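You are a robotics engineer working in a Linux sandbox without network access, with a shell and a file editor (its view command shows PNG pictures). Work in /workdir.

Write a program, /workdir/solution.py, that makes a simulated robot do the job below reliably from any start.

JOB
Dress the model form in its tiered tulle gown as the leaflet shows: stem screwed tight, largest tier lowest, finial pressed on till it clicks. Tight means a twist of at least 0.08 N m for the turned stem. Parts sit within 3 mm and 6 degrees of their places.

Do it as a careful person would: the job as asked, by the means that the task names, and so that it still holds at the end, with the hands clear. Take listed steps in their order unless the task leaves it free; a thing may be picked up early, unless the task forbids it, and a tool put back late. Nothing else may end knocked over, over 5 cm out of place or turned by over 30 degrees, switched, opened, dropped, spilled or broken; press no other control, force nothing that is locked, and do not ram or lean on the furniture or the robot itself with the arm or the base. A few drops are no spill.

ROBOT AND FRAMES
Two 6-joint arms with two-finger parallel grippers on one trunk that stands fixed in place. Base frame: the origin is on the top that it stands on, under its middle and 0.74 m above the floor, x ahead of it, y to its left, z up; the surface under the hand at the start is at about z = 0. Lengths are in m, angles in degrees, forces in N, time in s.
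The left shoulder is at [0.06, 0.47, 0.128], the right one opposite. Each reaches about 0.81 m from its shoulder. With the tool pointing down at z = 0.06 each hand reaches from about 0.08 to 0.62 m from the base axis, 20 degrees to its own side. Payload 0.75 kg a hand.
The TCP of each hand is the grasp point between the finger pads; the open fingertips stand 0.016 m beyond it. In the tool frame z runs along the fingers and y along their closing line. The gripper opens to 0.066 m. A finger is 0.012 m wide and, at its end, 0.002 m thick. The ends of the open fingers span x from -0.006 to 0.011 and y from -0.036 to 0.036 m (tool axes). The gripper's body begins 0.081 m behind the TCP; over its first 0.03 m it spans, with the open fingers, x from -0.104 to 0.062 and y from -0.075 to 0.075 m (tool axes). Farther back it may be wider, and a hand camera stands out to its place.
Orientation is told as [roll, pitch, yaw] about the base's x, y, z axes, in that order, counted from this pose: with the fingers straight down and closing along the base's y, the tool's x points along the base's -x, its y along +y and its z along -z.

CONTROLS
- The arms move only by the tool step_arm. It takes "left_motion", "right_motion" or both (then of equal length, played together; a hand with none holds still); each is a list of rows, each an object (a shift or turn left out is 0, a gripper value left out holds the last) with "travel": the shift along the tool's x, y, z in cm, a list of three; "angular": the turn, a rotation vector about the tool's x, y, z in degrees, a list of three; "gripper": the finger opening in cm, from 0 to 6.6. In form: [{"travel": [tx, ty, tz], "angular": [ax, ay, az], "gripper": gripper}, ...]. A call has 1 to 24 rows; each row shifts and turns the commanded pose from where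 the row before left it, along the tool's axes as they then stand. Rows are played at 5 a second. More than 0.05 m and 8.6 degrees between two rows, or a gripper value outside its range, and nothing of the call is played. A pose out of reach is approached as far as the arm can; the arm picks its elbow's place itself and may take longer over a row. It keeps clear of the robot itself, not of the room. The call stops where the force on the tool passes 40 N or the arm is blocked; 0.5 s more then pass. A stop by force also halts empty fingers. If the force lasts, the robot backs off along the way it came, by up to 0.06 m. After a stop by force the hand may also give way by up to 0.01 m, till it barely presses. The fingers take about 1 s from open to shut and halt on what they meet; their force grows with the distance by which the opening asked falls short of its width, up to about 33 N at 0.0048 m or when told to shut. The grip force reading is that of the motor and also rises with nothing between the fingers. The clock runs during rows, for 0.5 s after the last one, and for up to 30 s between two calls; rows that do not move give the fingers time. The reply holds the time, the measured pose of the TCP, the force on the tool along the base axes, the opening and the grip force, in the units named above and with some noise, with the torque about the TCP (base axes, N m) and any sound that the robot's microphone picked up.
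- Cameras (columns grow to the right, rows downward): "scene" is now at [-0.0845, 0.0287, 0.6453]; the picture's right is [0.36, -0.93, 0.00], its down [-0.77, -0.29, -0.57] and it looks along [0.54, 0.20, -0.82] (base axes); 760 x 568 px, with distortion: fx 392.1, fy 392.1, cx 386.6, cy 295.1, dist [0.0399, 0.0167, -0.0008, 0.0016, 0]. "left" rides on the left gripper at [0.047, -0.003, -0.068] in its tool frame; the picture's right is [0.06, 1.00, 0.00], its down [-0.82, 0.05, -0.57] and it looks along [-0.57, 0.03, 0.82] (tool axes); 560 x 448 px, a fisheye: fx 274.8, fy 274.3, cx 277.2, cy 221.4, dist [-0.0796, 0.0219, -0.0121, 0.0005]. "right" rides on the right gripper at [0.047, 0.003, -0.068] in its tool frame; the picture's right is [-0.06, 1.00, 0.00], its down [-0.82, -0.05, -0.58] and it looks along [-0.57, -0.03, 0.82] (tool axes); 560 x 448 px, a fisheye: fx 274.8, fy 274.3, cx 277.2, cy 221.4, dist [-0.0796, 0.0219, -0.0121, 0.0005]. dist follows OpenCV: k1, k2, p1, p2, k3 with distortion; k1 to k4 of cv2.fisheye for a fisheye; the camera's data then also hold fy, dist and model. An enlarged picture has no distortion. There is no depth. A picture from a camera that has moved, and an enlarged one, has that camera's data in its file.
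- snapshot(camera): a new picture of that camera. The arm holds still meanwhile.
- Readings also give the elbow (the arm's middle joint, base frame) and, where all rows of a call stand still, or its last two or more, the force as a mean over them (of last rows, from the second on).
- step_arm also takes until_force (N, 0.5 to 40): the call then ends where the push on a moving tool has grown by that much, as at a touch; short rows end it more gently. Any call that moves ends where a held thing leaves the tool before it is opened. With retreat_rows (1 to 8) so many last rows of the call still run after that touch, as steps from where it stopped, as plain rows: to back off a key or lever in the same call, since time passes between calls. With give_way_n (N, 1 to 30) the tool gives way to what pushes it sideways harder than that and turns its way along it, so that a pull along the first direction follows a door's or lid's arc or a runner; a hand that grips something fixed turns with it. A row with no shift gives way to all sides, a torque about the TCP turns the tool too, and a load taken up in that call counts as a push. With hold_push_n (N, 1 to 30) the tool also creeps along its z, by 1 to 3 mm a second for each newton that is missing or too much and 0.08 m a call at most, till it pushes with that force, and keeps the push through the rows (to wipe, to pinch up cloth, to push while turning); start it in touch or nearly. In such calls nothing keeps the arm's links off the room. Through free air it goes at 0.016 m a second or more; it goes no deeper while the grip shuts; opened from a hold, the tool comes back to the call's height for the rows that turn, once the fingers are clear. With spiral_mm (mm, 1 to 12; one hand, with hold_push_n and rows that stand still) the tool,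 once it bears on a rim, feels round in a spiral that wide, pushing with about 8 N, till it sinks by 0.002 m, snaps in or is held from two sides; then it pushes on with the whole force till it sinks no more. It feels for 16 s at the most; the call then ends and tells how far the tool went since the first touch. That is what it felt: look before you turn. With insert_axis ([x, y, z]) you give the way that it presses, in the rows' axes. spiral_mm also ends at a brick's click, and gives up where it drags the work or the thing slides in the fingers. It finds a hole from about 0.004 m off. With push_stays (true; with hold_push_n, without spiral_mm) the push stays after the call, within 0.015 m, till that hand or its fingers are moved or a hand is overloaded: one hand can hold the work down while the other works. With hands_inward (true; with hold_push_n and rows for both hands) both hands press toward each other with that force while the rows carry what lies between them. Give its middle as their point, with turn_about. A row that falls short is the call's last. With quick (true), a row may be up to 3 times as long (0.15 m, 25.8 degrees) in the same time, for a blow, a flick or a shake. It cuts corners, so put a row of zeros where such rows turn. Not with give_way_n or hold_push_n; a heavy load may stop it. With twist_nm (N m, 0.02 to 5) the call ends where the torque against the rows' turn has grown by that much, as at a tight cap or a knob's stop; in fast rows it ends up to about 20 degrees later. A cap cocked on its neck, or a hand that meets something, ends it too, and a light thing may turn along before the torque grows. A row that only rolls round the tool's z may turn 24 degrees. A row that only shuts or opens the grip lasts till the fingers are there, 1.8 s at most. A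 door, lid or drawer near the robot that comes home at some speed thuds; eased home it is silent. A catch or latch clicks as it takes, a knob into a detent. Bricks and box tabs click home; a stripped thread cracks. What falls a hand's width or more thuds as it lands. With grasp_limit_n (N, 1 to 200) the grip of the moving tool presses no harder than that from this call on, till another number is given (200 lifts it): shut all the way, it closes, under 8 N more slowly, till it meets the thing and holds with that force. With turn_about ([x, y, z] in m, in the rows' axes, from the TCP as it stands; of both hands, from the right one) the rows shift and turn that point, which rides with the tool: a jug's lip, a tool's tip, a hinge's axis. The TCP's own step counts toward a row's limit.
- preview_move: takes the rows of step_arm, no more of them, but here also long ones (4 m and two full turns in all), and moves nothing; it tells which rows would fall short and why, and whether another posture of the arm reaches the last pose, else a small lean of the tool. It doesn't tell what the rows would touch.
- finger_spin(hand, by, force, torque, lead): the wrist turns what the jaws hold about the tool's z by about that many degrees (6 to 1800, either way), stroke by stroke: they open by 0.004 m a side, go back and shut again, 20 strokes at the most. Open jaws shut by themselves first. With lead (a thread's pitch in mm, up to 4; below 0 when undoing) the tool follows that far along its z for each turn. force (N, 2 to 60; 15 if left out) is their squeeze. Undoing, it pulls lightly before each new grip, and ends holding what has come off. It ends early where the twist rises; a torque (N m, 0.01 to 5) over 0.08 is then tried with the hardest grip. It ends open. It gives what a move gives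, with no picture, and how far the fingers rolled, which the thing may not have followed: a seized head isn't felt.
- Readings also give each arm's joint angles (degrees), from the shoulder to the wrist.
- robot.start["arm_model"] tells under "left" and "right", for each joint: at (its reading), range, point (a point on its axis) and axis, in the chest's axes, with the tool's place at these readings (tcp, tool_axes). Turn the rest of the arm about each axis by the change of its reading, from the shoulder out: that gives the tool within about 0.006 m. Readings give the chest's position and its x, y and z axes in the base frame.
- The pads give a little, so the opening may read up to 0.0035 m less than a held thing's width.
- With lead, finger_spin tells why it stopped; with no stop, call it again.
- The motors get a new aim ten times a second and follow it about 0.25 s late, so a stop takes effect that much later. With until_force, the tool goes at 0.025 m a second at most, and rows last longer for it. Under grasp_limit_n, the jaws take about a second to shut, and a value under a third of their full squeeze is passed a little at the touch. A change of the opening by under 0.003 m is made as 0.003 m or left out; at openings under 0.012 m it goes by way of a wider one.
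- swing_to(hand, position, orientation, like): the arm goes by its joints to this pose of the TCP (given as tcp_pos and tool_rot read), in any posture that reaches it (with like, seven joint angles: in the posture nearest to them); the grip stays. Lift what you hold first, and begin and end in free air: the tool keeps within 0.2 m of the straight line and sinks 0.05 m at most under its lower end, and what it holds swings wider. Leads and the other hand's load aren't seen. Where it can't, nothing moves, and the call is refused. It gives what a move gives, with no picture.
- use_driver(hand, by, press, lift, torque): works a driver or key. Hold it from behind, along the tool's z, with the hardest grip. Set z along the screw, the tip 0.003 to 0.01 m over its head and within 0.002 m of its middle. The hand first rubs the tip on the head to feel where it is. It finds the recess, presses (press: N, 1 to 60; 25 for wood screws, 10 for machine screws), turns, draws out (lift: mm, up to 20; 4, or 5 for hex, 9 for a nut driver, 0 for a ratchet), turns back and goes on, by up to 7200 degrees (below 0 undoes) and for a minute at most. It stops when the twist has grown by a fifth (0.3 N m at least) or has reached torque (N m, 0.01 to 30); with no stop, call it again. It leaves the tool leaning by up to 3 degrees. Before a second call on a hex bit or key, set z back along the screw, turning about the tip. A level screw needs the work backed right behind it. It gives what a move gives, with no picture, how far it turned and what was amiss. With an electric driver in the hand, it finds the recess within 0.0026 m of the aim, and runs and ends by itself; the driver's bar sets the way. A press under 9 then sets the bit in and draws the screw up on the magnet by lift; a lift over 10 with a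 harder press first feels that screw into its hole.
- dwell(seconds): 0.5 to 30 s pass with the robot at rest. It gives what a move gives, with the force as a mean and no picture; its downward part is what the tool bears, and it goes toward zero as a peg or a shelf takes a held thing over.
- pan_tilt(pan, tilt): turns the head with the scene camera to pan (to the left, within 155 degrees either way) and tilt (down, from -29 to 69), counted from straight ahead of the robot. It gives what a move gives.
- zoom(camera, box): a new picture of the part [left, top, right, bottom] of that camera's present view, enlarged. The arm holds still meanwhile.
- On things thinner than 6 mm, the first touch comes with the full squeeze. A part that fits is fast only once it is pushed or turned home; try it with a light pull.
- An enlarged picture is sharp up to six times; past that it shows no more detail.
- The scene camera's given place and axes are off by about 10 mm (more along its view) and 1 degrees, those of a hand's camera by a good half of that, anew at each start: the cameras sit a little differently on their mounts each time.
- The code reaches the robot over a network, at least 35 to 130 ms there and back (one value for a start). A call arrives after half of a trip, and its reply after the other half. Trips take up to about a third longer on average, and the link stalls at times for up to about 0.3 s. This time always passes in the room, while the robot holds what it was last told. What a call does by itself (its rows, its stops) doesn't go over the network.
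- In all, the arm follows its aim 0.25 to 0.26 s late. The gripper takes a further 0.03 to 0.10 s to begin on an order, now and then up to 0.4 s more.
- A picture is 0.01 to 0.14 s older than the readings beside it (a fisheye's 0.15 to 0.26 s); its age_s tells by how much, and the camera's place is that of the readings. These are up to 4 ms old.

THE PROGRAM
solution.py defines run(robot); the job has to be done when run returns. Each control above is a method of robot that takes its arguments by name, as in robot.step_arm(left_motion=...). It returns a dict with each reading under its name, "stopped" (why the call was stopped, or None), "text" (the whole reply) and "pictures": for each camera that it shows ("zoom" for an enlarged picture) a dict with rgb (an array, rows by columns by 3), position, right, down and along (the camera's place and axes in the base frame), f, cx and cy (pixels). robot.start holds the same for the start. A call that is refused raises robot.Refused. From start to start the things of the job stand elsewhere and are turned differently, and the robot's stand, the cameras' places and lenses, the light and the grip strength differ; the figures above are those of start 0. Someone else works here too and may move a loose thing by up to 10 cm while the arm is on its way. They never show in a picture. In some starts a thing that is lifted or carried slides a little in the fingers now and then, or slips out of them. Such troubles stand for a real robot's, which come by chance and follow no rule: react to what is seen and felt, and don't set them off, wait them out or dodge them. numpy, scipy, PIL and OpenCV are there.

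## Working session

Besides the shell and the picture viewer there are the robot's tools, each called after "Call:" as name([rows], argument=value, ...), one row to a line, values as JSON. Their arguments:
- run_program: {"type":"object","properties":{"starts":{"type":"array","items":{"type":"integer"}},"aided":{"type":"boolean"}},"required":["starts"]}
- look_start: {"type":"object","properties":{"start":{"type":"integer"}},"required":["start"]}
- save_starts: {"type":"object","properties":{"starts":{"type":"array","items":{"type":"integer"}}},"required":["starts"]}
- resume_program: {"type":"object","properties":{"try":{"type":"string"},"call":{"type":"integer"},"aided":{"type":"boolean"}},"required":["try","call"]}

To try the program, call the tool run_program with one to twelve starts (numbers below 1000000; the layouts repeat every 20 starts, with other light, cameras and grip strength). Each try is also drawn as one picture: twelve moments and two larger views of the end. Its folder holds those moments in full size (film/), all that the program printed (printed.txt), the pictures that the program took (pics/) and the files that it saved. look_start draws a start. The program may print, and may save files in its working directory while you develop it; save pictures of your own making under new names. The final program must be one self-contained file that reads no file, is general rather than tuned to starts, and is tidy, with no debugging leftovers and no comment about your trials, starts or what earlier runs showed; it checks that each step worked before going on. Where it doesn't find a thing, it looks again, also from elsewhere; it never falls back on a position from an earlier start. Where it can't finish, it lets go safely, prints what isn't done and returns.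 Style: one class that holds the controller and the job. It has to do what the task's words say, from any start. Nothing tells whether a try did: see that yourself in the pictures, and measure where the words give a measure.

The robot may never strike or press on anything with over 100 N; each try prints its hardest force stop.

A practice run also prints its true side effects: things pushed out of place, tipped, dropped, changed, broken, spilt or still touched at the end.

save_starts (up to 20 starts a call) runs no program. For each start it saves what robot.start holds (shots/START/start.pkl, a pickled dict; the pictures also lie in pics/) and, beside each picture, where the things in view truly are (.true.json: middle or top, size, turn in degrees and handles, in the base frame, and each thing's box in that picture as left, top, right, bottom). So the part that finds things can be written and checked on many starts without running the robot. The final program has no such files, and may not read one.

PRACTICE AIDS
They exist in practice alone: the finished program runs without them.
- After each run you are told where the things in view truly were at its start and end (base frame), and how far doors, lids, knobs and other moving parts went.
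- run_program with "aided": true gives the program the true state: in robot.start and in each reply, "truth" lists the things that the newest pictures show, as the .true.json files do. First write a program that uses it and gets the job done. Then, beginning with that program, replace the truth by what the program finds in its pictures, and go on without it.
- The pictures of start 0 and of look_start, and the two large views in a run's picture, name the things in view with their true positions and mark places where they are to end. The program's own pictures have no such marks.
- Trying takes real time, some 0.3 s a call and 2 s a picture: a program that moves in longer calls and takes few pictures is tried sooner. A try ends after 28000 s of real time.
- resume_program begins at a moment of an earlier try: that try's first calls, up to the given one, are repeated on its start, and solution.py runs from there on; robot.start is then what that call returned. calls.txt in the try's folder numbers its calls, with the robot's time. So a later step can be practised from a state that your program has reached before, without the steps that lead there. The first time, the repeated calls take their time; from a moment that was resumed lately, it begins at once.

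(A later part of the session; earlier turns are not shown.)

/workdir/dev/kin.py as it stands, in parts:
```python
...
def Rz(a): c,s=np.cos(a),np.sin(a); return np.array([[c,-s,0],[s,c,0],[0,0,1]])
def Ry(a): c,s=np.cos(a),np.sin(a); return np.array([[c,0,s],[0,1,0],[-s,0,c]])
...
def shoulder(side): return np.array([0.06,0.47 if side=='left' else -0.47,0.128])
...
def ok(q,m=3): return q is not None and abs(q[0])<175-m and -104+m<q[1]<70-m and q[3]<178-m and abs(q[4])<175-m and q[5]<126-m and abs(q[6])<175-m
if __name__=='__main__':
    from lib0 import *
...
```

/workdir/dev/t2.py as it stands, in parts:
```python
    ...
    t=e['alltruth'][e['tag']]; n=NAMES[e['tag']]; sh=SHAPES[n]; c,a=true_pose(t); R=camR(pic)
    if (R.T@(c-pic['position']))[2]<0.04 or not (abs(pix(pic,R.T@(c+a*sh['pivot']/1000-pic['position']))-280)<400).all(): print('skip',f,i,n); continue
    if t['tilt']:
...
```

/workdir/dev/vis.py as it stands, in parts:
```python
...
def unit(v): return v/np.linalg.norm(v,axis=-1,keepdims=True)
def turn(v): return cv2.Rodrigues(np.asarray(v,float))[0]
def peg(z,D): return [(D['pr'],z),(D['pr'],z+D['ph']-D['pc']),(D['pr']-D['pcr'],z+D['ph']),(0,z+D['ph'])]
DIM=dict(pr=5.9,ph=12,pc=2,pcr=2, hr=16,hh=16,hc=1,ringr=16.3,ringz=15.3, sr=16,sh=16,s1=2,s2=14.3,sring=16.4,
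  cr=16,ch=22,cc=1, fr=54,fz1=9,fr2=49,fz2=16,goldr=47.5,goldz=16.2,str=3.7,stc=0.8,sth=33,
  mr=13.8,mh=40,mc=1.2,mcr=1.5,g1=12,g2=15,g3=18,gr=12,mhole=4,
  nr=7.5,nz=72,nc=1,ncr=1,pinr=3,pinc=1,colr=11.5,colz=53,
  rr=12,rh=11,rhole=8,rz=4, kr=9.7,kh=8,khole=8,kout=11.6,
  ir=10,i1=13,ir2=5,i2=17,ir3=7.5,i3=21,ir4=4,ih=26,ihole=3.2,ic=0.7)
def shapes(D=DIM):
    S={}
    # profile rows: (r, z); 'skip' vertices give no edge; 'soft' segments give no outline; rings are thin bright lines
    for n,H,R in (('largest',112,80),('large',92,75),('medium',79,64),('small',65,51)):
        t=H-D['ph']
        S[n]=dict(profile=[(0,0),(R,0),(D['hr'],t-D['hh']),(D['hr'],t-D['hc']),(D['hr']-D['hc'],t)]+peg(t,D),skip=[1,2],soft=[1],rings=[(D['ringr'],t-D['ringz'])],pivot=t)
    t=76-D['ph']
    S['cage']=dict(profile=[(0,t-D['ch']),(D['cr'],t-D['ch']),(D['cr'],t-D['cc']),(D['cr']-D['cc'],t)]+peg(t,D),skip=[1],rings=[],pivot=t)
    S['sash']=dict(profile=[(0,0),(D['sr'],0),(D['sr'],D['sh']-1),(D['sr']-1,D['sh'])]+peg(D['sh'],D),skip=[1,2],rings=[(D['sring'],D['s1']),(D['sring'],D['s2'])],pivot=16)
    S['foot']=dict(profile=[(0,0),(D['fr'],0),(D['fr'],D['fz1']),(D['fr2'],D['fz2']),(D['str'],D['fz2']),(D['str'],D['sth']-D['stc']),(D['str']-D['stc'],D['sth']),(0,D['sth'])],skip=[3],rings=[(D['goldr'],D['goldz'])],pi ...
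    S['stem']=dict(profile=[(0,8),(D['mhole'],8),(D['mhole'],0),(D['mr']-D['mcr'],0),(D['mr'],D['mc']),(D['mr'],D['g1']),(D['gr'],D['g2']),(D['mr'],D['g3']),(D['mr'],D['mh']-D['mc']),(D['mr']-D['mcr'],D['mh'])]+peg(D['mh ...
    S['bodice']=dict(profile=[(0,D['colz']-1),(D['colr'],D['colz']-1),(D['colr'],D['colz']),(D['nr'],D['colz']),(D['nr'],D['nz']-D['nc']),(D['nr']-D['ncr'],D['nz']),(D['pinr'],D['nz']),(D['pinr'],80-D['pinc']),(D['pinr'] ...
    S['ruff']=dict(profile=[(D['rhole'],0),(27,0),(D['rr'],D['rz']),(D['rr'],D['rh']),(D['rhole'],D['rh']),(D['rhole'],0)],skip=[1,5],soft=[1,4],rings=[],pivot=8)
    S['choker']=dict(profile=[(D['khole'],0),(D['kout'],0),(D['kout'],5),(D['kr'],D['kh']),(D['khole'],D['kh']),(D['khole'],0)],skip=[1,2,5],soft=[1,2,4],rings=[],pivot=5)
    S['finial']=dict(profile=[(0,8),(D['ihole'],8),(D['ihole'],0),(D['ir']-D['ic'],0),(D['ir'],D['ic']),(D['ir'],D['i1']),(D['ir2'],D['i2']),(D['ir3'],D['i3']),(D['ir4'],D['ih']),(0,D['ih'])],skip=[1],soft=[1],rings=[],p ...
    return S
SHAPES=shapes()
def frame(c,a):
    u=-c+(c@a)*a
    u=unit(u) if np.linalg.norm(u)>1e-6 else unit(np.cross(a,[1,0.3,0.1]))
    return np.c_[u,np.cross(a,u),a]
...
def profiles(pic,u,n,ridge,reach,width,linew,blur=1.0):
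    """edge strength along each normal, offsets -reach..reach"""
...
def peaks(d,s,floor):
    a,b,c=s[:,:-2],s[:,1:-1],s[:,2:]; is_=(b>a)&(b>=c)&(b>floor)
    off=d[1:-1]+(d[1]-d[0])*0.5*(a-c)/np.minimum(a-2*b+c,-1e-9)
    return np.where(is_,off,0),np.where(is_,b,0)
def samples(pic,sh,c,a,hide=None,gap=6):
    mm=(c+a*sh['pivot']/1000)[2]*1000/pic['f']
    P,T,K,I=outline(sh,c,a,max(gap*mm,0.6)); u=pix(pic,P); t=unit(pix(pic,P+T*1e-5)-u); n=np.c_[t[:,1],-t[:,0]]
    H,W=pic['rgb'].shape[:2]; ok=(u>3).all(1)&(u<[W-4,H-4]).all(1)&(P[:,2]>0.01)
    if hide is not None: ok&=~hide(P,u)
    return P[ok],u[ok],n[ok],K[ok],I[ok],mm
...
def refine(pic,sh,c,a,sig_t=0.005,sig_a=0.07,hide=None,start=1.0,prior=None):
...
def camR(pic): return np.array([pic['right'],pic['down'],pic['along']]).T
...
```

View /workdir/view/a.png

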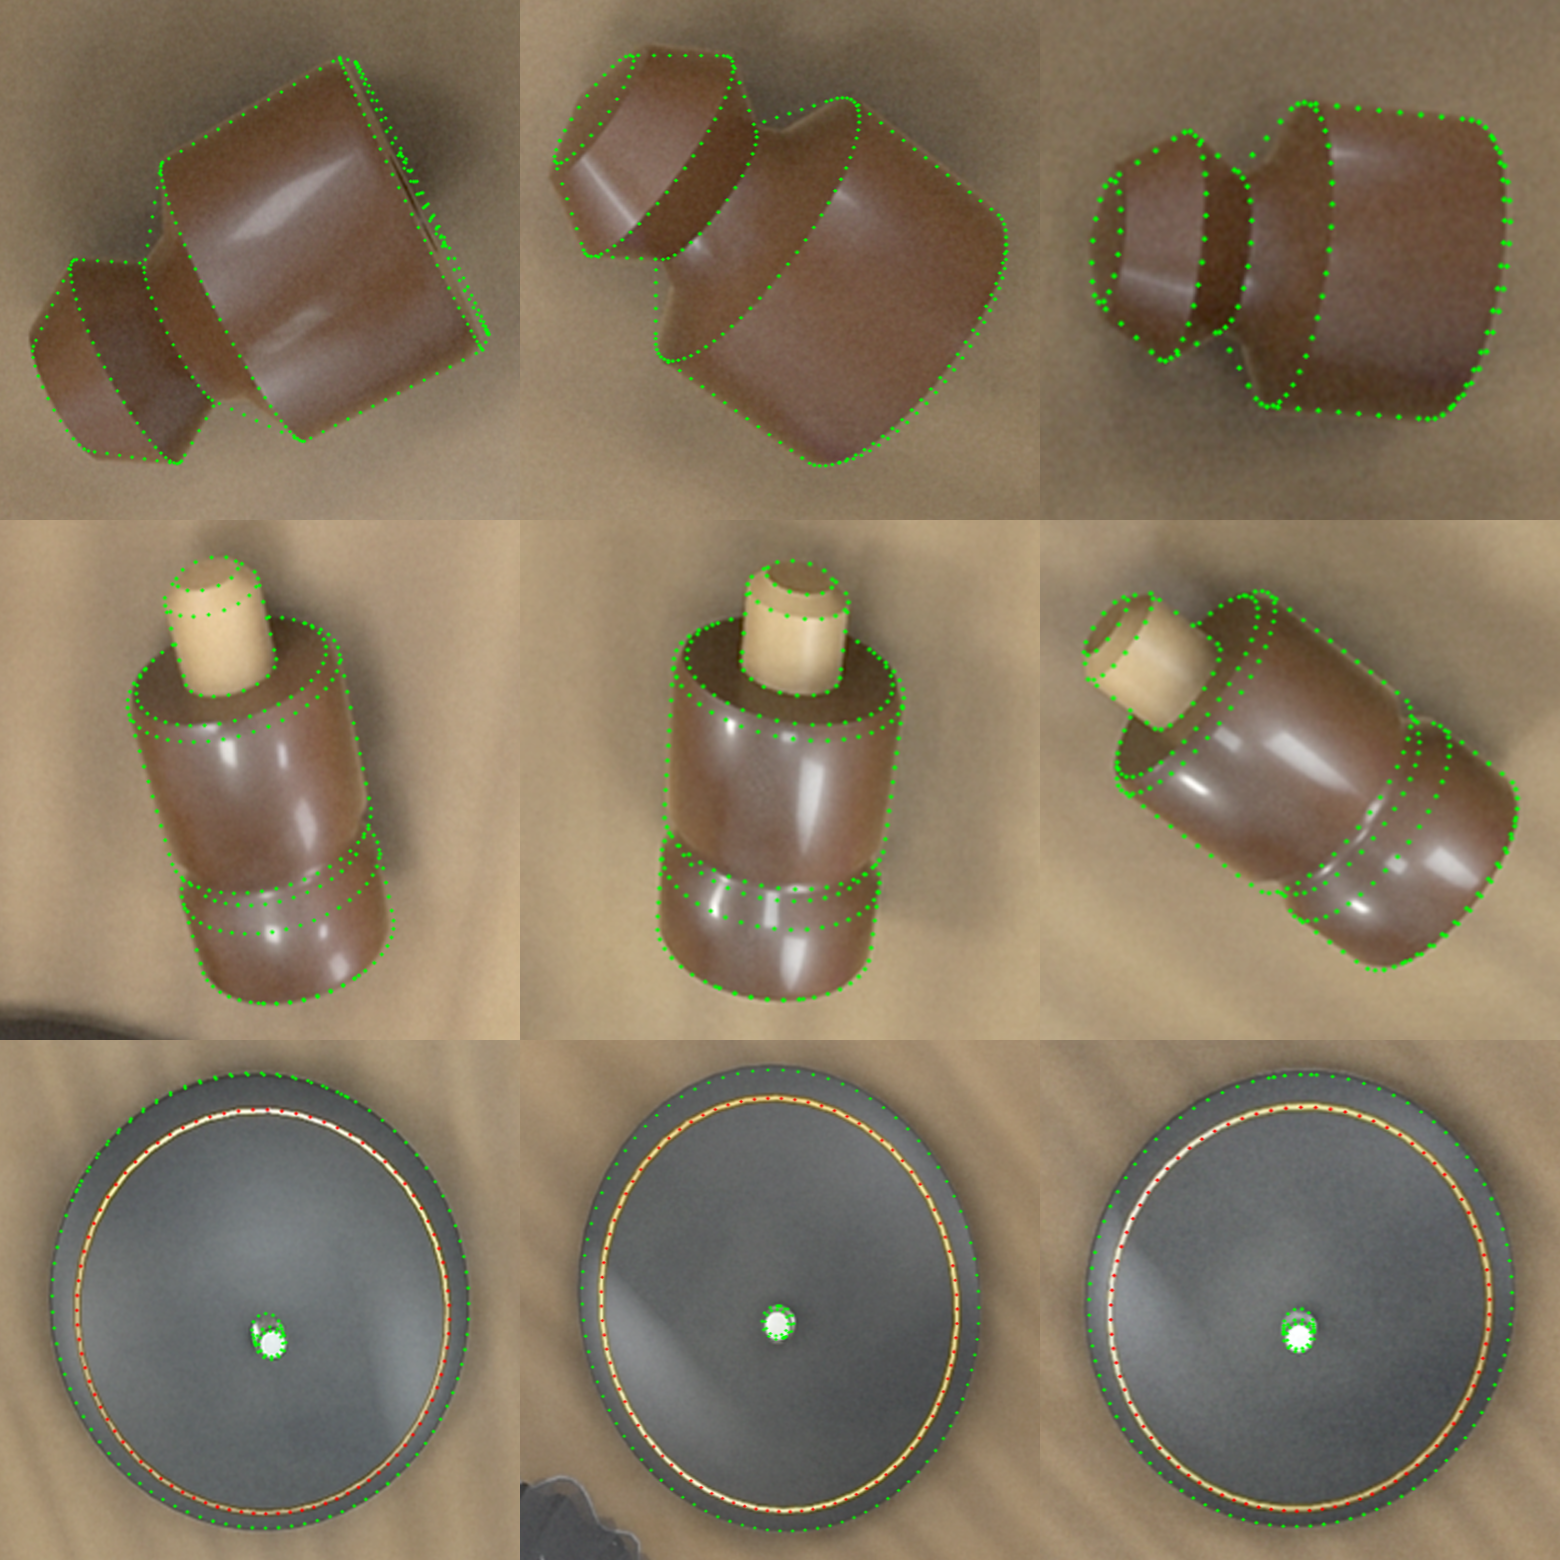

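```bash
cd /workdir/dev && python3 - <<'EOF'
s=open('vis.py').read()
s=s.replace("(D['ir'],D['i1']),(D['ir2'],D['i2'])","(D['ir'],D['i1']),(D['ir1'],D['i15']),(D['ir2'],D['i2'])").replace("ir2=5,i2=17,","ir1=5.8,i15=15.3,ir2=5,i2=17.3,")
s=s.replace("sr=16,sh=16,s1=2,s2=14.3,sring=16.4","sr=17,sh=16,sc=1,s1=2,s2=14.3,sring=17.1").replace("(D['sr'],D['sh']-1),(D['sr']-1,D['sh'])","(D['sr'],D['sh']-D['sc']),(D['sr']-D['sc'],D['sh'])")
s=s.replace("SHAPES=shapes()","import os,json\nif os.path.exists('/workdir/dev/dims.json'): DIM.update(json.load(open('/workdir/dev/dims.json')))\nSHAPES=shapes()")
open('vis.py','w').write(s)
EOF
cat > t3.py <<'EOF'
import pickle,sys,time,json
import vis
from vis import *
np.set_printoptions(precision=2, suppress=True, linewidth=200)
items=pickle.load(open('items.pkl','rb'))
def pts(sh,I):
    pr=np.array(sh['profile'],float); i=I[:,0].astype(int); s=I[:,1]; ring=i>=100
    rg=np.array(sh['rings']+[(0,0)],float); j=np.where(ring,0,i); j2=np.minimum(j+1,len(pr)-1); ss=np.maximum(s,0)[:,None]
    rz=np.where(ring[:,None],rg[np.where(ring,i-100,0)],pr[j]*(1-ss)+pr[j2]*ss)
    return np.c_[rz[:,0]*np.cos(I[:,2]),rz[:,0]*np.sin(I[:,2]),rz[:,1]]/1000
D=dict(DIM); keys=list(D); fixed=dict(hr=16,goldr=D['goldr'],nr=D['nr'],rr=D['rr'],kr=D['kr'],ir=D['ir'],sh=16,fz2=D['fz2'],mh=40,rh=11,kh=D['kh'],ih=26)
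fixed.update(eval(sys.argv[1]) if len(sys.argv)>1 else {})
for k in('kh',): fixed.pop(k)
D.update(fixed)
for rnd in range(6):
    S=shapes(D); SD=[shapes({**D,k:D[k]+0.01}) for k in keys]; H=np.zeros((len(keys),)*2); b=np.zeros(len(keys)); pw={}
    for it in items:
        n=it['name']; sh=S[n]; pic=it['pic']; r=it['r']
        if r['power']<0.3 or it['cam']=='scene' or r['c'][2]>0.3: continue
        r=refine(pic,sh,r['c'],r['a'],0.02,0.2,start=0.5 if rnd<3 else 0.2)
        for k in [k for k in pic if k=='tone' or isinstance(k,tuple)]: del pic[k]
        if not r: continue
        it['r']=r; pw.setdefault(n,[]).append(r['power'])
        # association with a wide gate first
        P,u,nn,K,I,mm=samples(pic,sh,r['c'],r['a']); s=max([0.4,0.3,0.2,0.12,0.08,0.06][rnd]/mm,0.7)
        d,st=profiles(pic,u,nn,K,3*s+2,2,max(0.7/mm,2),1.0); off,amp=peaks(d,st,0.035); amp=amp/(amp+0.15)
        for k in [k for k in pic if k=='tone' or isinstance(k,tuple)]: del pic[k]
        w=amp**2*np.exp(-0.5*(off/s)**2); tot=w.sum(1); e=(w*off).sum(1)/(tot+1e-9); wt=tot/(tot+0.1)
        F=frame(r['c'],r['a']); g=np.c_[nn,-(nn*P[:,:2]).sum(1)/P[:,2]]*pic['f']/P[:,2:]
        J=np.c_[g,np.cross(P-P.mean(0),g)]; p0=pts(sh,I); A=np.array([(((pts(x[n],I)-p0)@F.T)*g).sum(1)/0.01 if x[n]!=sh else np.zeros(len(P)) for x in SD]).T
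        Jw=J*wt[:,None]; M=np.linalg.solve(Jw.T@J+np.eye(6)*1e-3,Jw.T@np.c_[A,e]); Z=np.c_[A,e]-J@M; G=(Z*wt[:,None]).T@Z
        H+=G[:-1,:-1]; b+=G[:-1,-1]
    x=np.linalg.solve(H+np.diag([1e9 if k in fixed else 300 for k in keys]),b)
    for k,v in zip(keys,x): D[k]=round(D[k]+v,3)
    print(rnd,{k:round(float(np.mean(v)),2) for k,v in pw.items()})
print({k:round(float(v),2) for k,v in D.items()}); json.dump({k:float(v) for k,v in D.items()},open('dims.json','w')); pickle.dump(items,open('items.pkl','wb'))
EOF
time python3 t3.py
```

```text
0 {'largest': 0.55, 'large': 0.56, 'small': 0.57, 'sash': 0.54, 'ruff': 0.49, 'finial': 0.44, 'bodice': 0.42, 'choker': 0.58, 'foot': 0.51, 'cage': 0.5, 'medium': 0.54, 'stem': 0.43}
1 {'largest': 0.54, 'large': 0.57, 'small': 0.59, 'sash': 0.56, 'ruff': 0.49, 'finial': 0.49, 'bodice': 0.46, 'choker': 0.59, 'foot': 0.53, 'cage': 0.52, 'medium': 0.55, 'stem': 0.45}
2 {'largest': 0.54, 'large': 0.57, 'small': 0.59, 'sash': 0.56, 'ruff': 0.49, 'finial': 0.52, 'bodice': 0.48, 'choker': 0.59, 'foot': 0.54, 'cage': 0.52, 'medium': 0.55, 'stem': 0.46}
3 {'largest': 0.54, 'large': 0.57, 'small': 0.59, 'sash': 0.56, 'ruff': 0.49, 'finial': 0.53, 'bodice': 0.49, 'choker': 0.59, 'foot': 0.55, 'cage': 0.52, 'medium': 0.55, 'stem': 0.47}
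4 {'largest': 0.54, 'large': 0.57, 'small': 0.59, 'sash': 0.56, 'ruff': 0.5, 'finial': 0.53, 'bodice': 0.49, 'choker': 0.59, 'foot': 0.56, 'cage': 0.52, 'medium': 0.55, 'stem': 0.47}
5 {'largest': 0.54, 'large': 0.57, 'small': 0.59, 'sash': 0.57, 'ruff': 0.5, 'finial': 0.53, 'bodice': 0.49, 'choker': 0.59, 'foot': 0.58, 'cage': 0.52, 'medium': 0.55, 'stem': 0.47}
{'pr': 6.04, 'ph': 12.14, 'pc': 2.1, 'pcr': 2.04, 'hr': 16.0, 'hh': 16.0, 'hc': 0.79, 'ringr': 16.41, 'ringz': 15.28, 'sr': 17.18, 'sh': 16.0, 'sc': 0.99, 's1': 0.83, 's2': 14.66, 'sring': 17.21, 'cr': 16.24, 'ch': 22.0, 'cc': 0.8, 'fr': 54.45, 'fz1': 10.0, 'fr2': 48.62, 'fz2': 16.0, 'goldr': 47.5, 'goldz': 15.75, 'str': 3.52, 'stc': 0.62, 'sth': 32.53, 'mr': 13.63, 'mh': 40.0, 'mc': 1.09, 'mcr': 0.85, 'g1': 12.09, 'g2': 15.4, 'g3': 18.0, 'gr': 11.9, 'mhole': 4.06, 'nr': 7.5, 'nz': 72.15, 'nc': 1.11, 'ncr': 1.25, 'pinr': 2.93, 'pinc': 0.94, 'colr': 12.0, 'colz': 52.88, 'rr': 12.0, 'rh': 11.0, 'rhole': 7.84, 'rz': 3.49, 'kr': 9.7, 'kh': 8.21, 'khole': 7.95, 'kout': 11.6, 'ir': 10.0, 'i1': 12.72, 'ir1': 5.78, 'i15': 15.02, 'ir2': 5.02, 'i2': 16.88, 'ir3': 7.66, 'i3': 21.07, 'ir4': 4.72, 'ih': 26.0, 'ihole': 3.17, 'ic': 0.12}
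real	0m11.853s
user	0m22.649s
sys	0m0.212s
```

```bash
cd /workdir/dev && cat > t4.py <<'EOF'
import pickle,sys,time,json
from vis import *
import kin
from scipy.optimize import least_squares
np.set_printoptions(precision=2, suppress=True, linewidth=200)
items=[it for it in pickle.load(open('items.pkl','rb')) if it['r']['power']>0.38 and it['cam']!='scene' and not it['truth']['tilt']]
for it in items: del it['pic']['rgb']
def joints(side,q):
    q=np.radians(q); sg=-1 if side=='left' else 1; s=kin.shoulder(side)
    A=kin.Rz(sg*q[0]); R1=A@kin.Ry(q[1]); e=s+R1@[0.05955,0,0.3]; R2=R1@kin.Ry(q[3]); w=e+R2[:,2]*0.3
    R3=R2@kin.Rz(sg*q[4]); R=R3@kin.Ry(q[5])
    ax=np.array([[0,0,1],A[:,1],A[:,1],R2[:,2],R3[:,1],R[:,2]]); pt=np.array([s,s,e,w,w,w])
    ms=[((s+e)/2,0.8,2),((e+w)/2,0.55,3),(w+R[:,2]*0.09,0.7,6)]
    tau=np.array([sum(ax[j]@np.cross(c-pt[j],[0,0,-9.8*m]) for c,m,k in ms if j<k) for j in range(6)])
    return ax,pt,tau
GR=['peg','foot','bodice','ruff','choker']
def grp(n): return GR.index(n) if n in GR else 0
def prepare(its):
    for it in its:
        p,R,q,w=it['arms'][it['cam']]; it['ax'],it['pt'],it['tau']=joints(it['cam'],q); it['p']=p; it['R']=R; it['q']=q
        h=SHAPES[it['name']]['pivot']/1000; r=it['r']; it['pv']=r['c']+r['a']*h; it['h']=h
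        C=np.linalg.inv(r['info']+np.eye(6)*1); B=frame(r['c'],r['a'])[:,:2]; M=np.zeros((5,6)); M[:3,:3]=np.eye(3); M[3:,3:]=B.T
        it['B']=B; v=unit(it['pv']); C=M@C@M.T; C[:3,:3]+=np.eye(3)*0.0003**2+np.outer(v,v)*(0.002*np.linalg.norm(it['pv']))**2; C[3:,3:]+=np.eye(2)*0.003**2
        it['W']=np.linalg.cholesky(np.linalg.inv(C)).T
def campose(it,x,mode):
    d=x[:6].copy()
    if 'sag' in mode: d+=x[12:18]*it['tau']
    if 'lash' in mode: d+=x[18:24]*np.tanh(it['tau']/0.05)
    R=camR(it['pic']); p=np.array(it['pic']['position']); p=p+R@x[6:9]; R=R@turn(x[9:12])
    if 'sin' in mode: qq=np.radians(np.delete(it['q'],2)); d+=x[24:30]*np.sin(qq)+x[30:36]*np.cos(qq)
    for j in range(5,-1,-1):
        Q=turn(it['ax'][j]*d[j]); p=it['pt'][j]+Q@(p-it['pt'][j]); R=Q@R
    if 'base' in mode: Q=turn(x[36:39]); s=it['pt'][0]; p=s+Q@(p-s)+x[39:42]; R=Q@R
    return p,R
NP=42
def resid(it,x,sc,mode,raw=False):
    p,R=campose(it,x,mode); c=np.r_[it['truth']['centre'][:2],it['h']+sc[5+grp(it['name'])]]
    e=np.r_[R.T@(c-p)-it['pv']*(1+sc[grp(it['name'])]),it['B'].T@np.cross(it['r']['a'],R[2])]
    return np.r_[R@e[:3]*1000,np.degrees(R@it['B']@e[3:])[:2]] if raw else it['W']@e
if __name__=='__main__':
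  prepare(items)
  sets={}
  for it in items: sets.setdefault((it['run'][4:],it['cam']),[]).append(it)
  sig=np.r_[[0.05]*6,[0.006]*3,[0.012]*3,[0.02]*6,[0.01]*6,[0.02]*12,[0.01]*3,[0.003]*3]
  for mode in sys.argv[1:]:
    print('==',mode)
    for k,its in sets.items():
        if k[1]=='right' and 'R' not in mode: continue
        f=lambda x:np.r_[np.concatenate([resid(it,x,x[NP:],mode) for it in its]),x[:NP]/sig,x[NP:NP+5]/0.02,x[NP+5:]/0.0005]
        r=least_squares(f,np.zeros(NP+10),loss='soft_l1',x_scale=0.01,max_nfev=12); x=r.x
        E=np.array([resid(it,x,x[NP:],mode,True) for it in its])
        print(k,len(its),'cost/n %.2f'%(r.cost/len(its)),'mad',1.48*np.median(abs(E),0),'off',np.degrees(x[:6]),'mount',x[6:9]*1000,np.degrees(x[9:12]),'\n    scale%',x[NP:NP+5]*100,x[NP+5:]*1000,*(['sag',np.degrees(x[12:18])] if 'sag' in mode else []),*(['lash',np.degrees(x[18:24])] if 'lash' in mode else []),*(['sin',np.degrees(x[24:36])] if 'sin' in mode else []),*(['base',np.degrees(x[36:39]),x[39:42]*1000] if 'base' in mode else []))
EOF
time python3 t4.py plain sag sag,lash sag,lash,sin,base
```

```text
== plain
('start0', 'left') 71 cost/n 16.91 mad [2.06 4.07 2.88 0.73 0.65] off [ 0.01 -1.04  1.02 -2.94 -2.79  0.31] mount [-1.27 -6.09  1.76] [-0.63  0.01  0.65] 
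    scale% [-2.3  -2.25 -0.07 -2.7   1.09] [-0.01  1.46 -0.53  0.5  -1.47]
('start10', 'left') 57 cost/n 2.92 mad [0.63 0.67 0.98 0.46 0.46] off [-1.11 -0.09 -0.21  2.75 -0.11  2.21] mount [ 3.83  1.01 -8.12] [-0.03 -0.42  0.3 ] 
    scale% [-0.15 -0.62 -0.15  0.51 -0.98] [ 0.24  0.36 -0.18  0.24 -0.08]
('start14', 'left') 29 cost/n 7.35 mad [1.88 0.92 1.   0.67 0.63] off [-2.5   0.49 -0.31  6.04 -0.01  1.09] mount [ 0.9   1.62 -7.55] [ 0.24 -0.28  1.02] 
    scale% [-0.78 -1.27 -0.35 -0.    0.  ] [-0.65  0.57 -0.32  0.    0.  ]
== sag
('start0', 'left') 71 cost/n 16.72 mad [2.31 3.53 2.24 0.76 0.79] off [ 0.05 -1.52  0.65 -2.92 -2.5   0.37] mount [-0.84 -7.17  1.92] [-0.78 -0.08  0.42] 
    scale% [-1.76 -1.21  0.24 -0.59  0.4 ] [-0.05  0.26 -0.16  0.37 -0.4 ] sag [0.   0.09 0.08 0.06 0.22 0.  ]
('start10', 'left') 57 cost/n 3.10 mad [0.61 0.68 1.05 0.54 0.51] off [-1.02 -0.36 -0.35  2.64 -0.09  2.09] mount [ 3.89  0.46 -7.36] [-0.05 -0.46  0.43] 
    scale% [ 0.04 -0.61 -0.17  0.47 -0.92] [-0.36  0.21 -0.38  0.27 -0.35] sag [-0.    0.03  0.06  0.31  0.23 -0.  ]
('start14', 'left') 29 cost/n 6.36 mad [1.55 0.77 0.72 0.7  0.62] off [-2.46  0.4  -0.61  6.05  0.18  1.11] mount [ 0.54  1.12 -6.17] [ 0.45 -0.34  1.  ] 
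    scale% [-0.86 -0.98 -0.4  -0.    0.  ] [ 0.2   0.59 -0.06  0.    0.  ] sag [ 0.   -0.02  0.04  0.43  0.39 -0.  ]
== sag,lash
('start0', 'left') 71 cost/n 16.28 mad [2.24 3.61 2.29 0.6  0.66] off [ 0.1  -1.31  0.87 -2.92 -2.87  0.45] mount [-1.49 -6.49  3.07] [-0.31 -0.01  0.55] 
    scale% [-1.77 -1.68  0.52 -1.05  1.01] [ 1.01  2.18 -0.07  0.34 -1.02] sag [ 0.    0.16 -0.08 -0.27 -0.39  0.  ] lash [-0.   -1.18  0.74  0.08  0.2   0.  ]
('start10', 'left') 57 cost/n 4.36 mad [0.8  0.74 1.11 0.4  0.76] off [-1.34 -0.18 -0.01  3.04 -0.08  1.5 ] mount [ 4.88  0.46 -7.49] [-0.03 -1.07  1.01] 
    scale% [-0.25 -0.55 -0.1   0.27 -0.47] [ 1.47  0.61 -0.27 -0.13 -0.45] sag [-0.    0.02 -0.06  0.12 -0.12 -0.  ] lash [-0.   -0.17 -0.01  0.03  0.02  0.  ]
('start14', 'left') 29 cost/n 6.17 mad [1.3  0.53 0.58 0.71 0.59] off [-2.44  0.57 -1.01  6.04  0.46  1.45] mount [ 0.88  0.44 -6.77] [ 0.27 -0.31  0.78] 
    scale% [-0.61 -1.05 -0.27 -0.   -0.  ] [-0.04  0.79  0.11  0.    0.  ] sag [ 0.   -0.05  0.23  0.34 -0.45 -0.  ] lash [ 0.    0.27 -0.51  0.03  0.08  0.  ]
== sag,lash,sin,base
('start0', 'left') 71 cost/n 2.39 mad [0.41 0.44 0.93 0.4  0.42] off [ 0.39 -0.53 -0.41 -1.7  -2.84  0.67] mount [-0.56 -3.    0.88] [-0.01 -0.19  0.51] 
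    scale% [-0.89 -1.33 -0.17  0.1  -0.57] [-0.19  0.23 -0.43  0.33  0.06] sag [-0.    0.11  0.32  0.31 -0.43 -0.  ] lash [-0.   -0.37 -0.28 -0.16  0.06  0.  ] sin [-0.16 -0.16 -0.08  0.53 -0.55 -0.21  0.16  0.13 -0.11 -0.82 -0.19 -0.2 ] base [0.03 0.01 0.27] [-11.52   1.92  -0.19]
('start10', 'left') 57 cost/n 3.17 mad [0.55 0.73 1.56 0.39 0.59] off [-0.39 -0.05 -0.05  1.45 -0.01  1.14] mount [ 4.11  0.2  -6.82] [-0.04 -0.69  0.88] 
    scale% [-0.03 -0.22 -0.    0.04 -0.23] [-0.19 -0.05 -0.3   0.29  1.05] sag [ 0.   -0.01 -0.01  0.04 -0.01  0.  ] lash [ 0.   -0.05 -0.05  0.07  0.07 -0.  ] sin [-0.32  0.04 -0.08  0.07  0.02 -0.12 -0.1  -0.07  0.01  1.44 -0.05  0.58] base [-0.03  0.13 -0.39] [-0.47 -1.    1.01]
('start14', 'left') 29 cost/n 9.13 mad [1.07 1.35 1.06 0.64 0.99] off [-0.62 -0.02 -0.06  3.12  0.1   0.76] mount [-1.06  2.2  -5.77] [ 0.65 -0.1   0.86] 
    scale% [-0.32 -0.49 -0.14 -0.   -0.  ] [ 0.57 -1.16 -0.73  0.    0.  ] sag [-0.    0.02  0.05  0.14  0.02 -0.  ] lash [-0.   -0.02 -0.06  0.04 -0.11 -0.  ] sin [-0.53  0.01  0.09  0.2   0.08 -0.04 -0.59 -0.01  0.13  2.99  0.16  0.18] base [ 0.49 -0.34 -0.61] [ 0.87 -4.19  3.09]
real	0m29.364s
user	0m42.134s
sys	0m0.127s
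```

```bash
cd /workdir; ls; ls dev runs; wc -l dev/*.py; cat dev/lib0.py; cat dev/kin.py
```

```text
dev
pics
runs
shots
solution.py
start0
view
dev:
__pycache__
dims.json
e1.py
e2.py
e3.py
e4.py
grid.py
items.pkl
kin.py
kin0.py
lib0.py
logmont.py
mont.py
res5.pkl
t1.py
t2.py
t3.py
t4.py
tab.py
vis.py

runs:
002_start0
003_start0
004_start0
005_start0
006_start0
007_start0
007_start10
007_start14
   22 dev/e1.py
   22 dev/e2.py
   40 dev/e3.py
   35 dev/e4.py
   23 dev/grid.py
   37 dev/kin.py
   16 dev/kin0.py
   80 dev/lib0.py
   12 dev/logmont.py
   14 dev/mont.py
   16 dev/t1.py
   30 dev/t2.py
   36 dev/t3.py
   52 dev/t4.py
   16 dev/tab.py
  156 dev/vis.py
  607 total
import numpy as np, pickle, time
from scipy.spatial.transform import Rotation as Rot
np.set_printoptions(precision=4, suppress=True, linewidth=200)
R0=np.diag([-1.,1,-1])
def rmat(rpy): return Rot.from_euler('xyz',rpy,degrees=True).as_matrix()@R0
def rpy(R): return Rot.from_matrix(R@R0).as_euler('xyz',degrees=True)
class Arm:
    def __init__(s,robot,side):
        s.r=robot; s.side=side; s.take(robot.start); s.cp=s.p.copy(); s.cR=s.R.copy()
    def take(s,d):
        s.d=d; k=s.side
        s.p=np.array(d[k+'_tcp_pos']); s.R=rmat(d[k+'_tool_rot']); s.f=np.array(d[k+'_force']); s.w=d[k+'_grip_width']; s.q=np.array(d[k+'_joint angles'])
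    def rows(s,p,R,step=0.03,ang=8.0,n=None):
        dv=Rot.from_matrix(s.cR.T@R).as_rotvec()
        n=n or max(1,int(np.ceil(max(np.linalg.norm(p-s.cp)/step,np.degrees(np.linalg.norm(dv))/ang))))
        out=[];Rc=s.cR
        for i in range(n):
            out.append({'travel':(Rc.T@(p-s.cp)/n*100).tolist(),'angular':np.degrees(dv/n).tolist()})
            Rc=Rc@Rot.from_rotvec(dv/n).as_matrix()
        return out
    def go(s,p,R=None,grip=None,step=0.03,n=None,still=0,**kw):
        p=np.array(p,float); R=s.cR if R is None else R
        rows=s.rows(p,R,step,n=n)+[{'travel':[0,0,0]} for _ in range(still)]
        if grip is not None: rows[0]['gripper']=grip*100
        for i in range(0,len(rows),24):
            d=s.r.step_arm(**{s.side+'_motion':rows[i:i+24]},**kw); s.take(d)
            if d['stopped']: print('STOP',d['stopped']); break
        s.cp=p; s.cR=R
        extra=[l for l in d['text'].split('\n') if not l.startswith(('time_s','left_','right_','chest','head pan','left joints allow','right joints allow','stops so far'))]
        if extra: print('   NOTE',extra)
        if d['stopped'] or np.linalg.norm(s.p-p)>0.03 or Rot.from_matrix(s.R@R.T).magnitude()>0.07:
            s.show('RESYNC'); s.cp=s.p.copy(); s.cR=s.R.copy()
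        return d
    def show(s,tag=''):
        print(f"{tag} t={s.d['time_s']:.1f} cmd",s.cp,'err mm',np.round((s.p-s.cp)*1000,1),'rot err',np.round(np.degrees(Rot.from_matrix(s.R@s.cR.T).as_rotvec()),1),'F',s.f,'w',s.w,'q',s.q)
def project(pic,P):
    P=np.atleast_2d(P)-np.array(pic['position']); X=P@np.array([pic['right'],pic['down'],pic['along']]).T
    a=X[:,:2]/X[:,2:]; r=np.linalg.norm(a,axis=1,keepdims=True)+1e-12
    m=pic.get('model'); k=pic.get('dist')
    if m=='fisheye':
        t=np.arctan2(np.linalg.norm(X[:,:2],axis=1,keepdims=True),X[:,2:]); a=X[:,:2]/(np.linalg.norm(X[:,:2],axis=1,keepdims=True)+1e-12)*t*(1+k[0]*t**2+k[1]*t**4+k[2]*t**6+k[3]*t**8)
    elif m=='radial':
        x,y=a[:,:1],a[:,1:]; g=1+k[0]*r**2+k[1]*r**4+k[4]*r**6
        a=np.c_[x*g+2*k[2]*x*y+k[3]*(r*r+2*x*x), y*g+k[2]*(r*r+2*y*y)+2*k[3]*x*y]
    return a*[pic['f'],pic.get('fy',pic['f'])]+[pic['cx'],pic['cy']]
class Rig:
    def __init__(s,robot):
        s.r=robot; s.A={k:Arm(robot,k) for k in('left','right')}; s.log=[]; s.n=0
        pics=robot.start['pictures']; s.full={}
        s.base=dict(pics) if 'left' in pics else pickle.load(open('/workdir/shots/0/start.pkl','rb'))['pictures']
        s.mount={}
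        d0=robot.start if 'left' in pics else pickle.load(open('/workdir/shots/0/start.pkl','rb'))
        for k in('left','right'):
            p=s.base[k]; R=rmat(d0[k+'_tool_rot']); t=np.array(d0[k+'_tcp_pos'])
            s.mount[k]=(R.T@(p['position']-t),R.T@np.array([p['right'],p['down'],p['along']]).T)
        s.truth={t['name']:t for t in robot.start.get('truth',[])}
    def cam(s,c):
        p=dict(s.base[c])
        if c!='scene':
            a=s.A[c]; t,M=s.mount[c]; p['position']=a.p+a.R@t; p['right'],p['down'],p['along']=(a.R@M).T
        return p
    def keep(s,d,c,tag):
        pic=dict(list(d['pictures'].values())[0]); 
        for t in d.get('truth',[]): s.truth[t['name']]=t
        s.log.append(dict(tag=tag,cam=c,pic=pic,truth=d.get('truth'),alltruth=dict(s.truth),arms={k:(a.p.copy(),a.R.copy(),a.q.copy(),a.w) for k,a in s.A.items()}))
        return pic
    def snap(s,c,tag=''): return s.keep(s.r.snapshot(camera=c),c,tag)
    def zoom(s,c,P,rad,tag=''):
        p=s.cam(c); P=np.array(P); u=project(p,P)[0]; H,W=p['rgb'].shape[:2]
        h=max(np.linalg.norm(project(p,P+rad*np.array(p['down']))[0]-u),H/12); w=h*W/H
        h=min(h,H/2-1); w=min(w,W/2-1); u=np.clip(u,[w,h],[W-w,H-h])
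        return s.keep(s.r.zoom(camera=c,box=[int(u[0]-w),int(u[1]-h),int(u[0]+w),int(u[1]+h)]),c,tag)
    def save(s): pickle.dump(s.log,open('log.pkl','wb'))
def settle(a,p,R=None,tol=0.0007,n=5,**kw):
    p=np.array(p,float); R=a.cR if R is None else R
    a.go(p,R,**kw)
    for i in range(n):
        e=p-a.p; er=Rot.from_matrix(R@a.R.T).as_rotvec()
        if np.linalg.norm(e)<tol: break
        a.go(a.cp+e,Rot.from_rotvec(er).as_matrix()@a.cR,still=1)
import numpy as np
from scipy.spatial.transform import Rotation as Rot
UP=np.hypot(0.05955,0.3); OFF=np.arctan2(0.05955,0.3)
def Rz(a): c,s=np.cos(a),np.sin(a); return np.array([[c,-s,0],[s,c,0],[0,0,1]])
def Ry(a): c,s=np.cos(a),np.sin(a); return np.array([[c,0,s],[0,1,0],[-s,0,c]])
def Rx(a): c,s=np.cos(a),np.sin(a); return np.array([[1,0,0],[0,c,-s],[0,s,c]])
def shoulder(side): return np.array([0.06,0.47 if side=='left' else -0.47,0.128])
def fk(side,q):
    q=np.radians(q); sg=-1 if side=='left' else 1
    R1=Rz(sg*q[0])@Ry(q[1]); e=shoulder(side)+R1@[0.05955,0,0.3]
    R2=R1@Ry(q[3]); w=e+R2[:,2]*0.3
    R=R2@Rz(sg*q[4])@Ry(q[5])@Rz(sg*q[6])
    return w+R[:,2]*0.2,R,e,w
def ik(side,p,R):
    sg=-1 if side=='left' else 1
    v=p-0.2*R[:,2]-shoulder(side); r=np.hypot(v[0],v[1]); d=np.linalg.norm(v)
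    if d>UP+0.3-1e-4: return None
    az=np.arctan2(v[1],v[0])
    a=np.arctan2(r,v[2])-np.arccos((UP**2+d*d-0.09)/(2*UP*d))
    q1=a-OFF; q3=np.pi-np.arccos((UP**2+0.09-d*d)/(2*UP*0.3))+OFF
    M=(Rz(az)@Ry(q1+q3)).T@R
    q5=np.arccos(np.clip(M[2,2],-1,1)); q4=np.arctan2(M[1,2],M[0,2]); q6=np.arctan2(M[2,1],-M[2,0])
    return np.degrees([sg*az,q1,0,q3,sg*q4,q5,sg*q6])
def ok(q,m=3): return q is not None and abs(q[0])<175-m and -104+m<q[1]<70-m and q[3]<178-m and abs(q[4])<175-m and q[5]<126-m and abs(q[6])<175-m
if __name__=='__main__':
    from lib0 import *
    print(ik('left',np.array([0.2868,0.1141,0.1994]),rmat([0.9,0.1,0])), '57.7 12.9  0.  78.6 -0.4 89.3 57.7')
    print(fk('right',[0.08, -3.84, 0.0, 99.08, -0.08, 85.47, -0.24])[:2])
    for z in (0.016,0.05,0.1,0.15,0.2,0.25,0.28,0.3,0.32,0.34,0.36,0.4):
        rs=[r for r in np.arange(0.02,0.8,0.005) if ok(ik('left',np.array([0.06+r,0.47,z]),rmat([0,0,0])))]
        print(z,(round(min(rs),3),round(max(rs),3)) if rs else None)
    head=np.array([-0.085,0.03,0.645])
    for p in ([0.2,0.15,0.35],[0.15,0.1,0.4],[0.1,0.1,0.4],[0.15,0.05,0.4]):
        p=np.array(p); v=head-p; v/=np.linalg.norm(v)
        for name,z in (('under',v),('side',np.cross(v,[0,0,1])*-1)):
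            z=z/np.linalg.norm(z); x=np.cross([1,0,0],z); x/=np.linalg.norm(x); R=np.c_[x,np.cross(z,x),z]
            print(p,name,z,ik('left',p,R))
```

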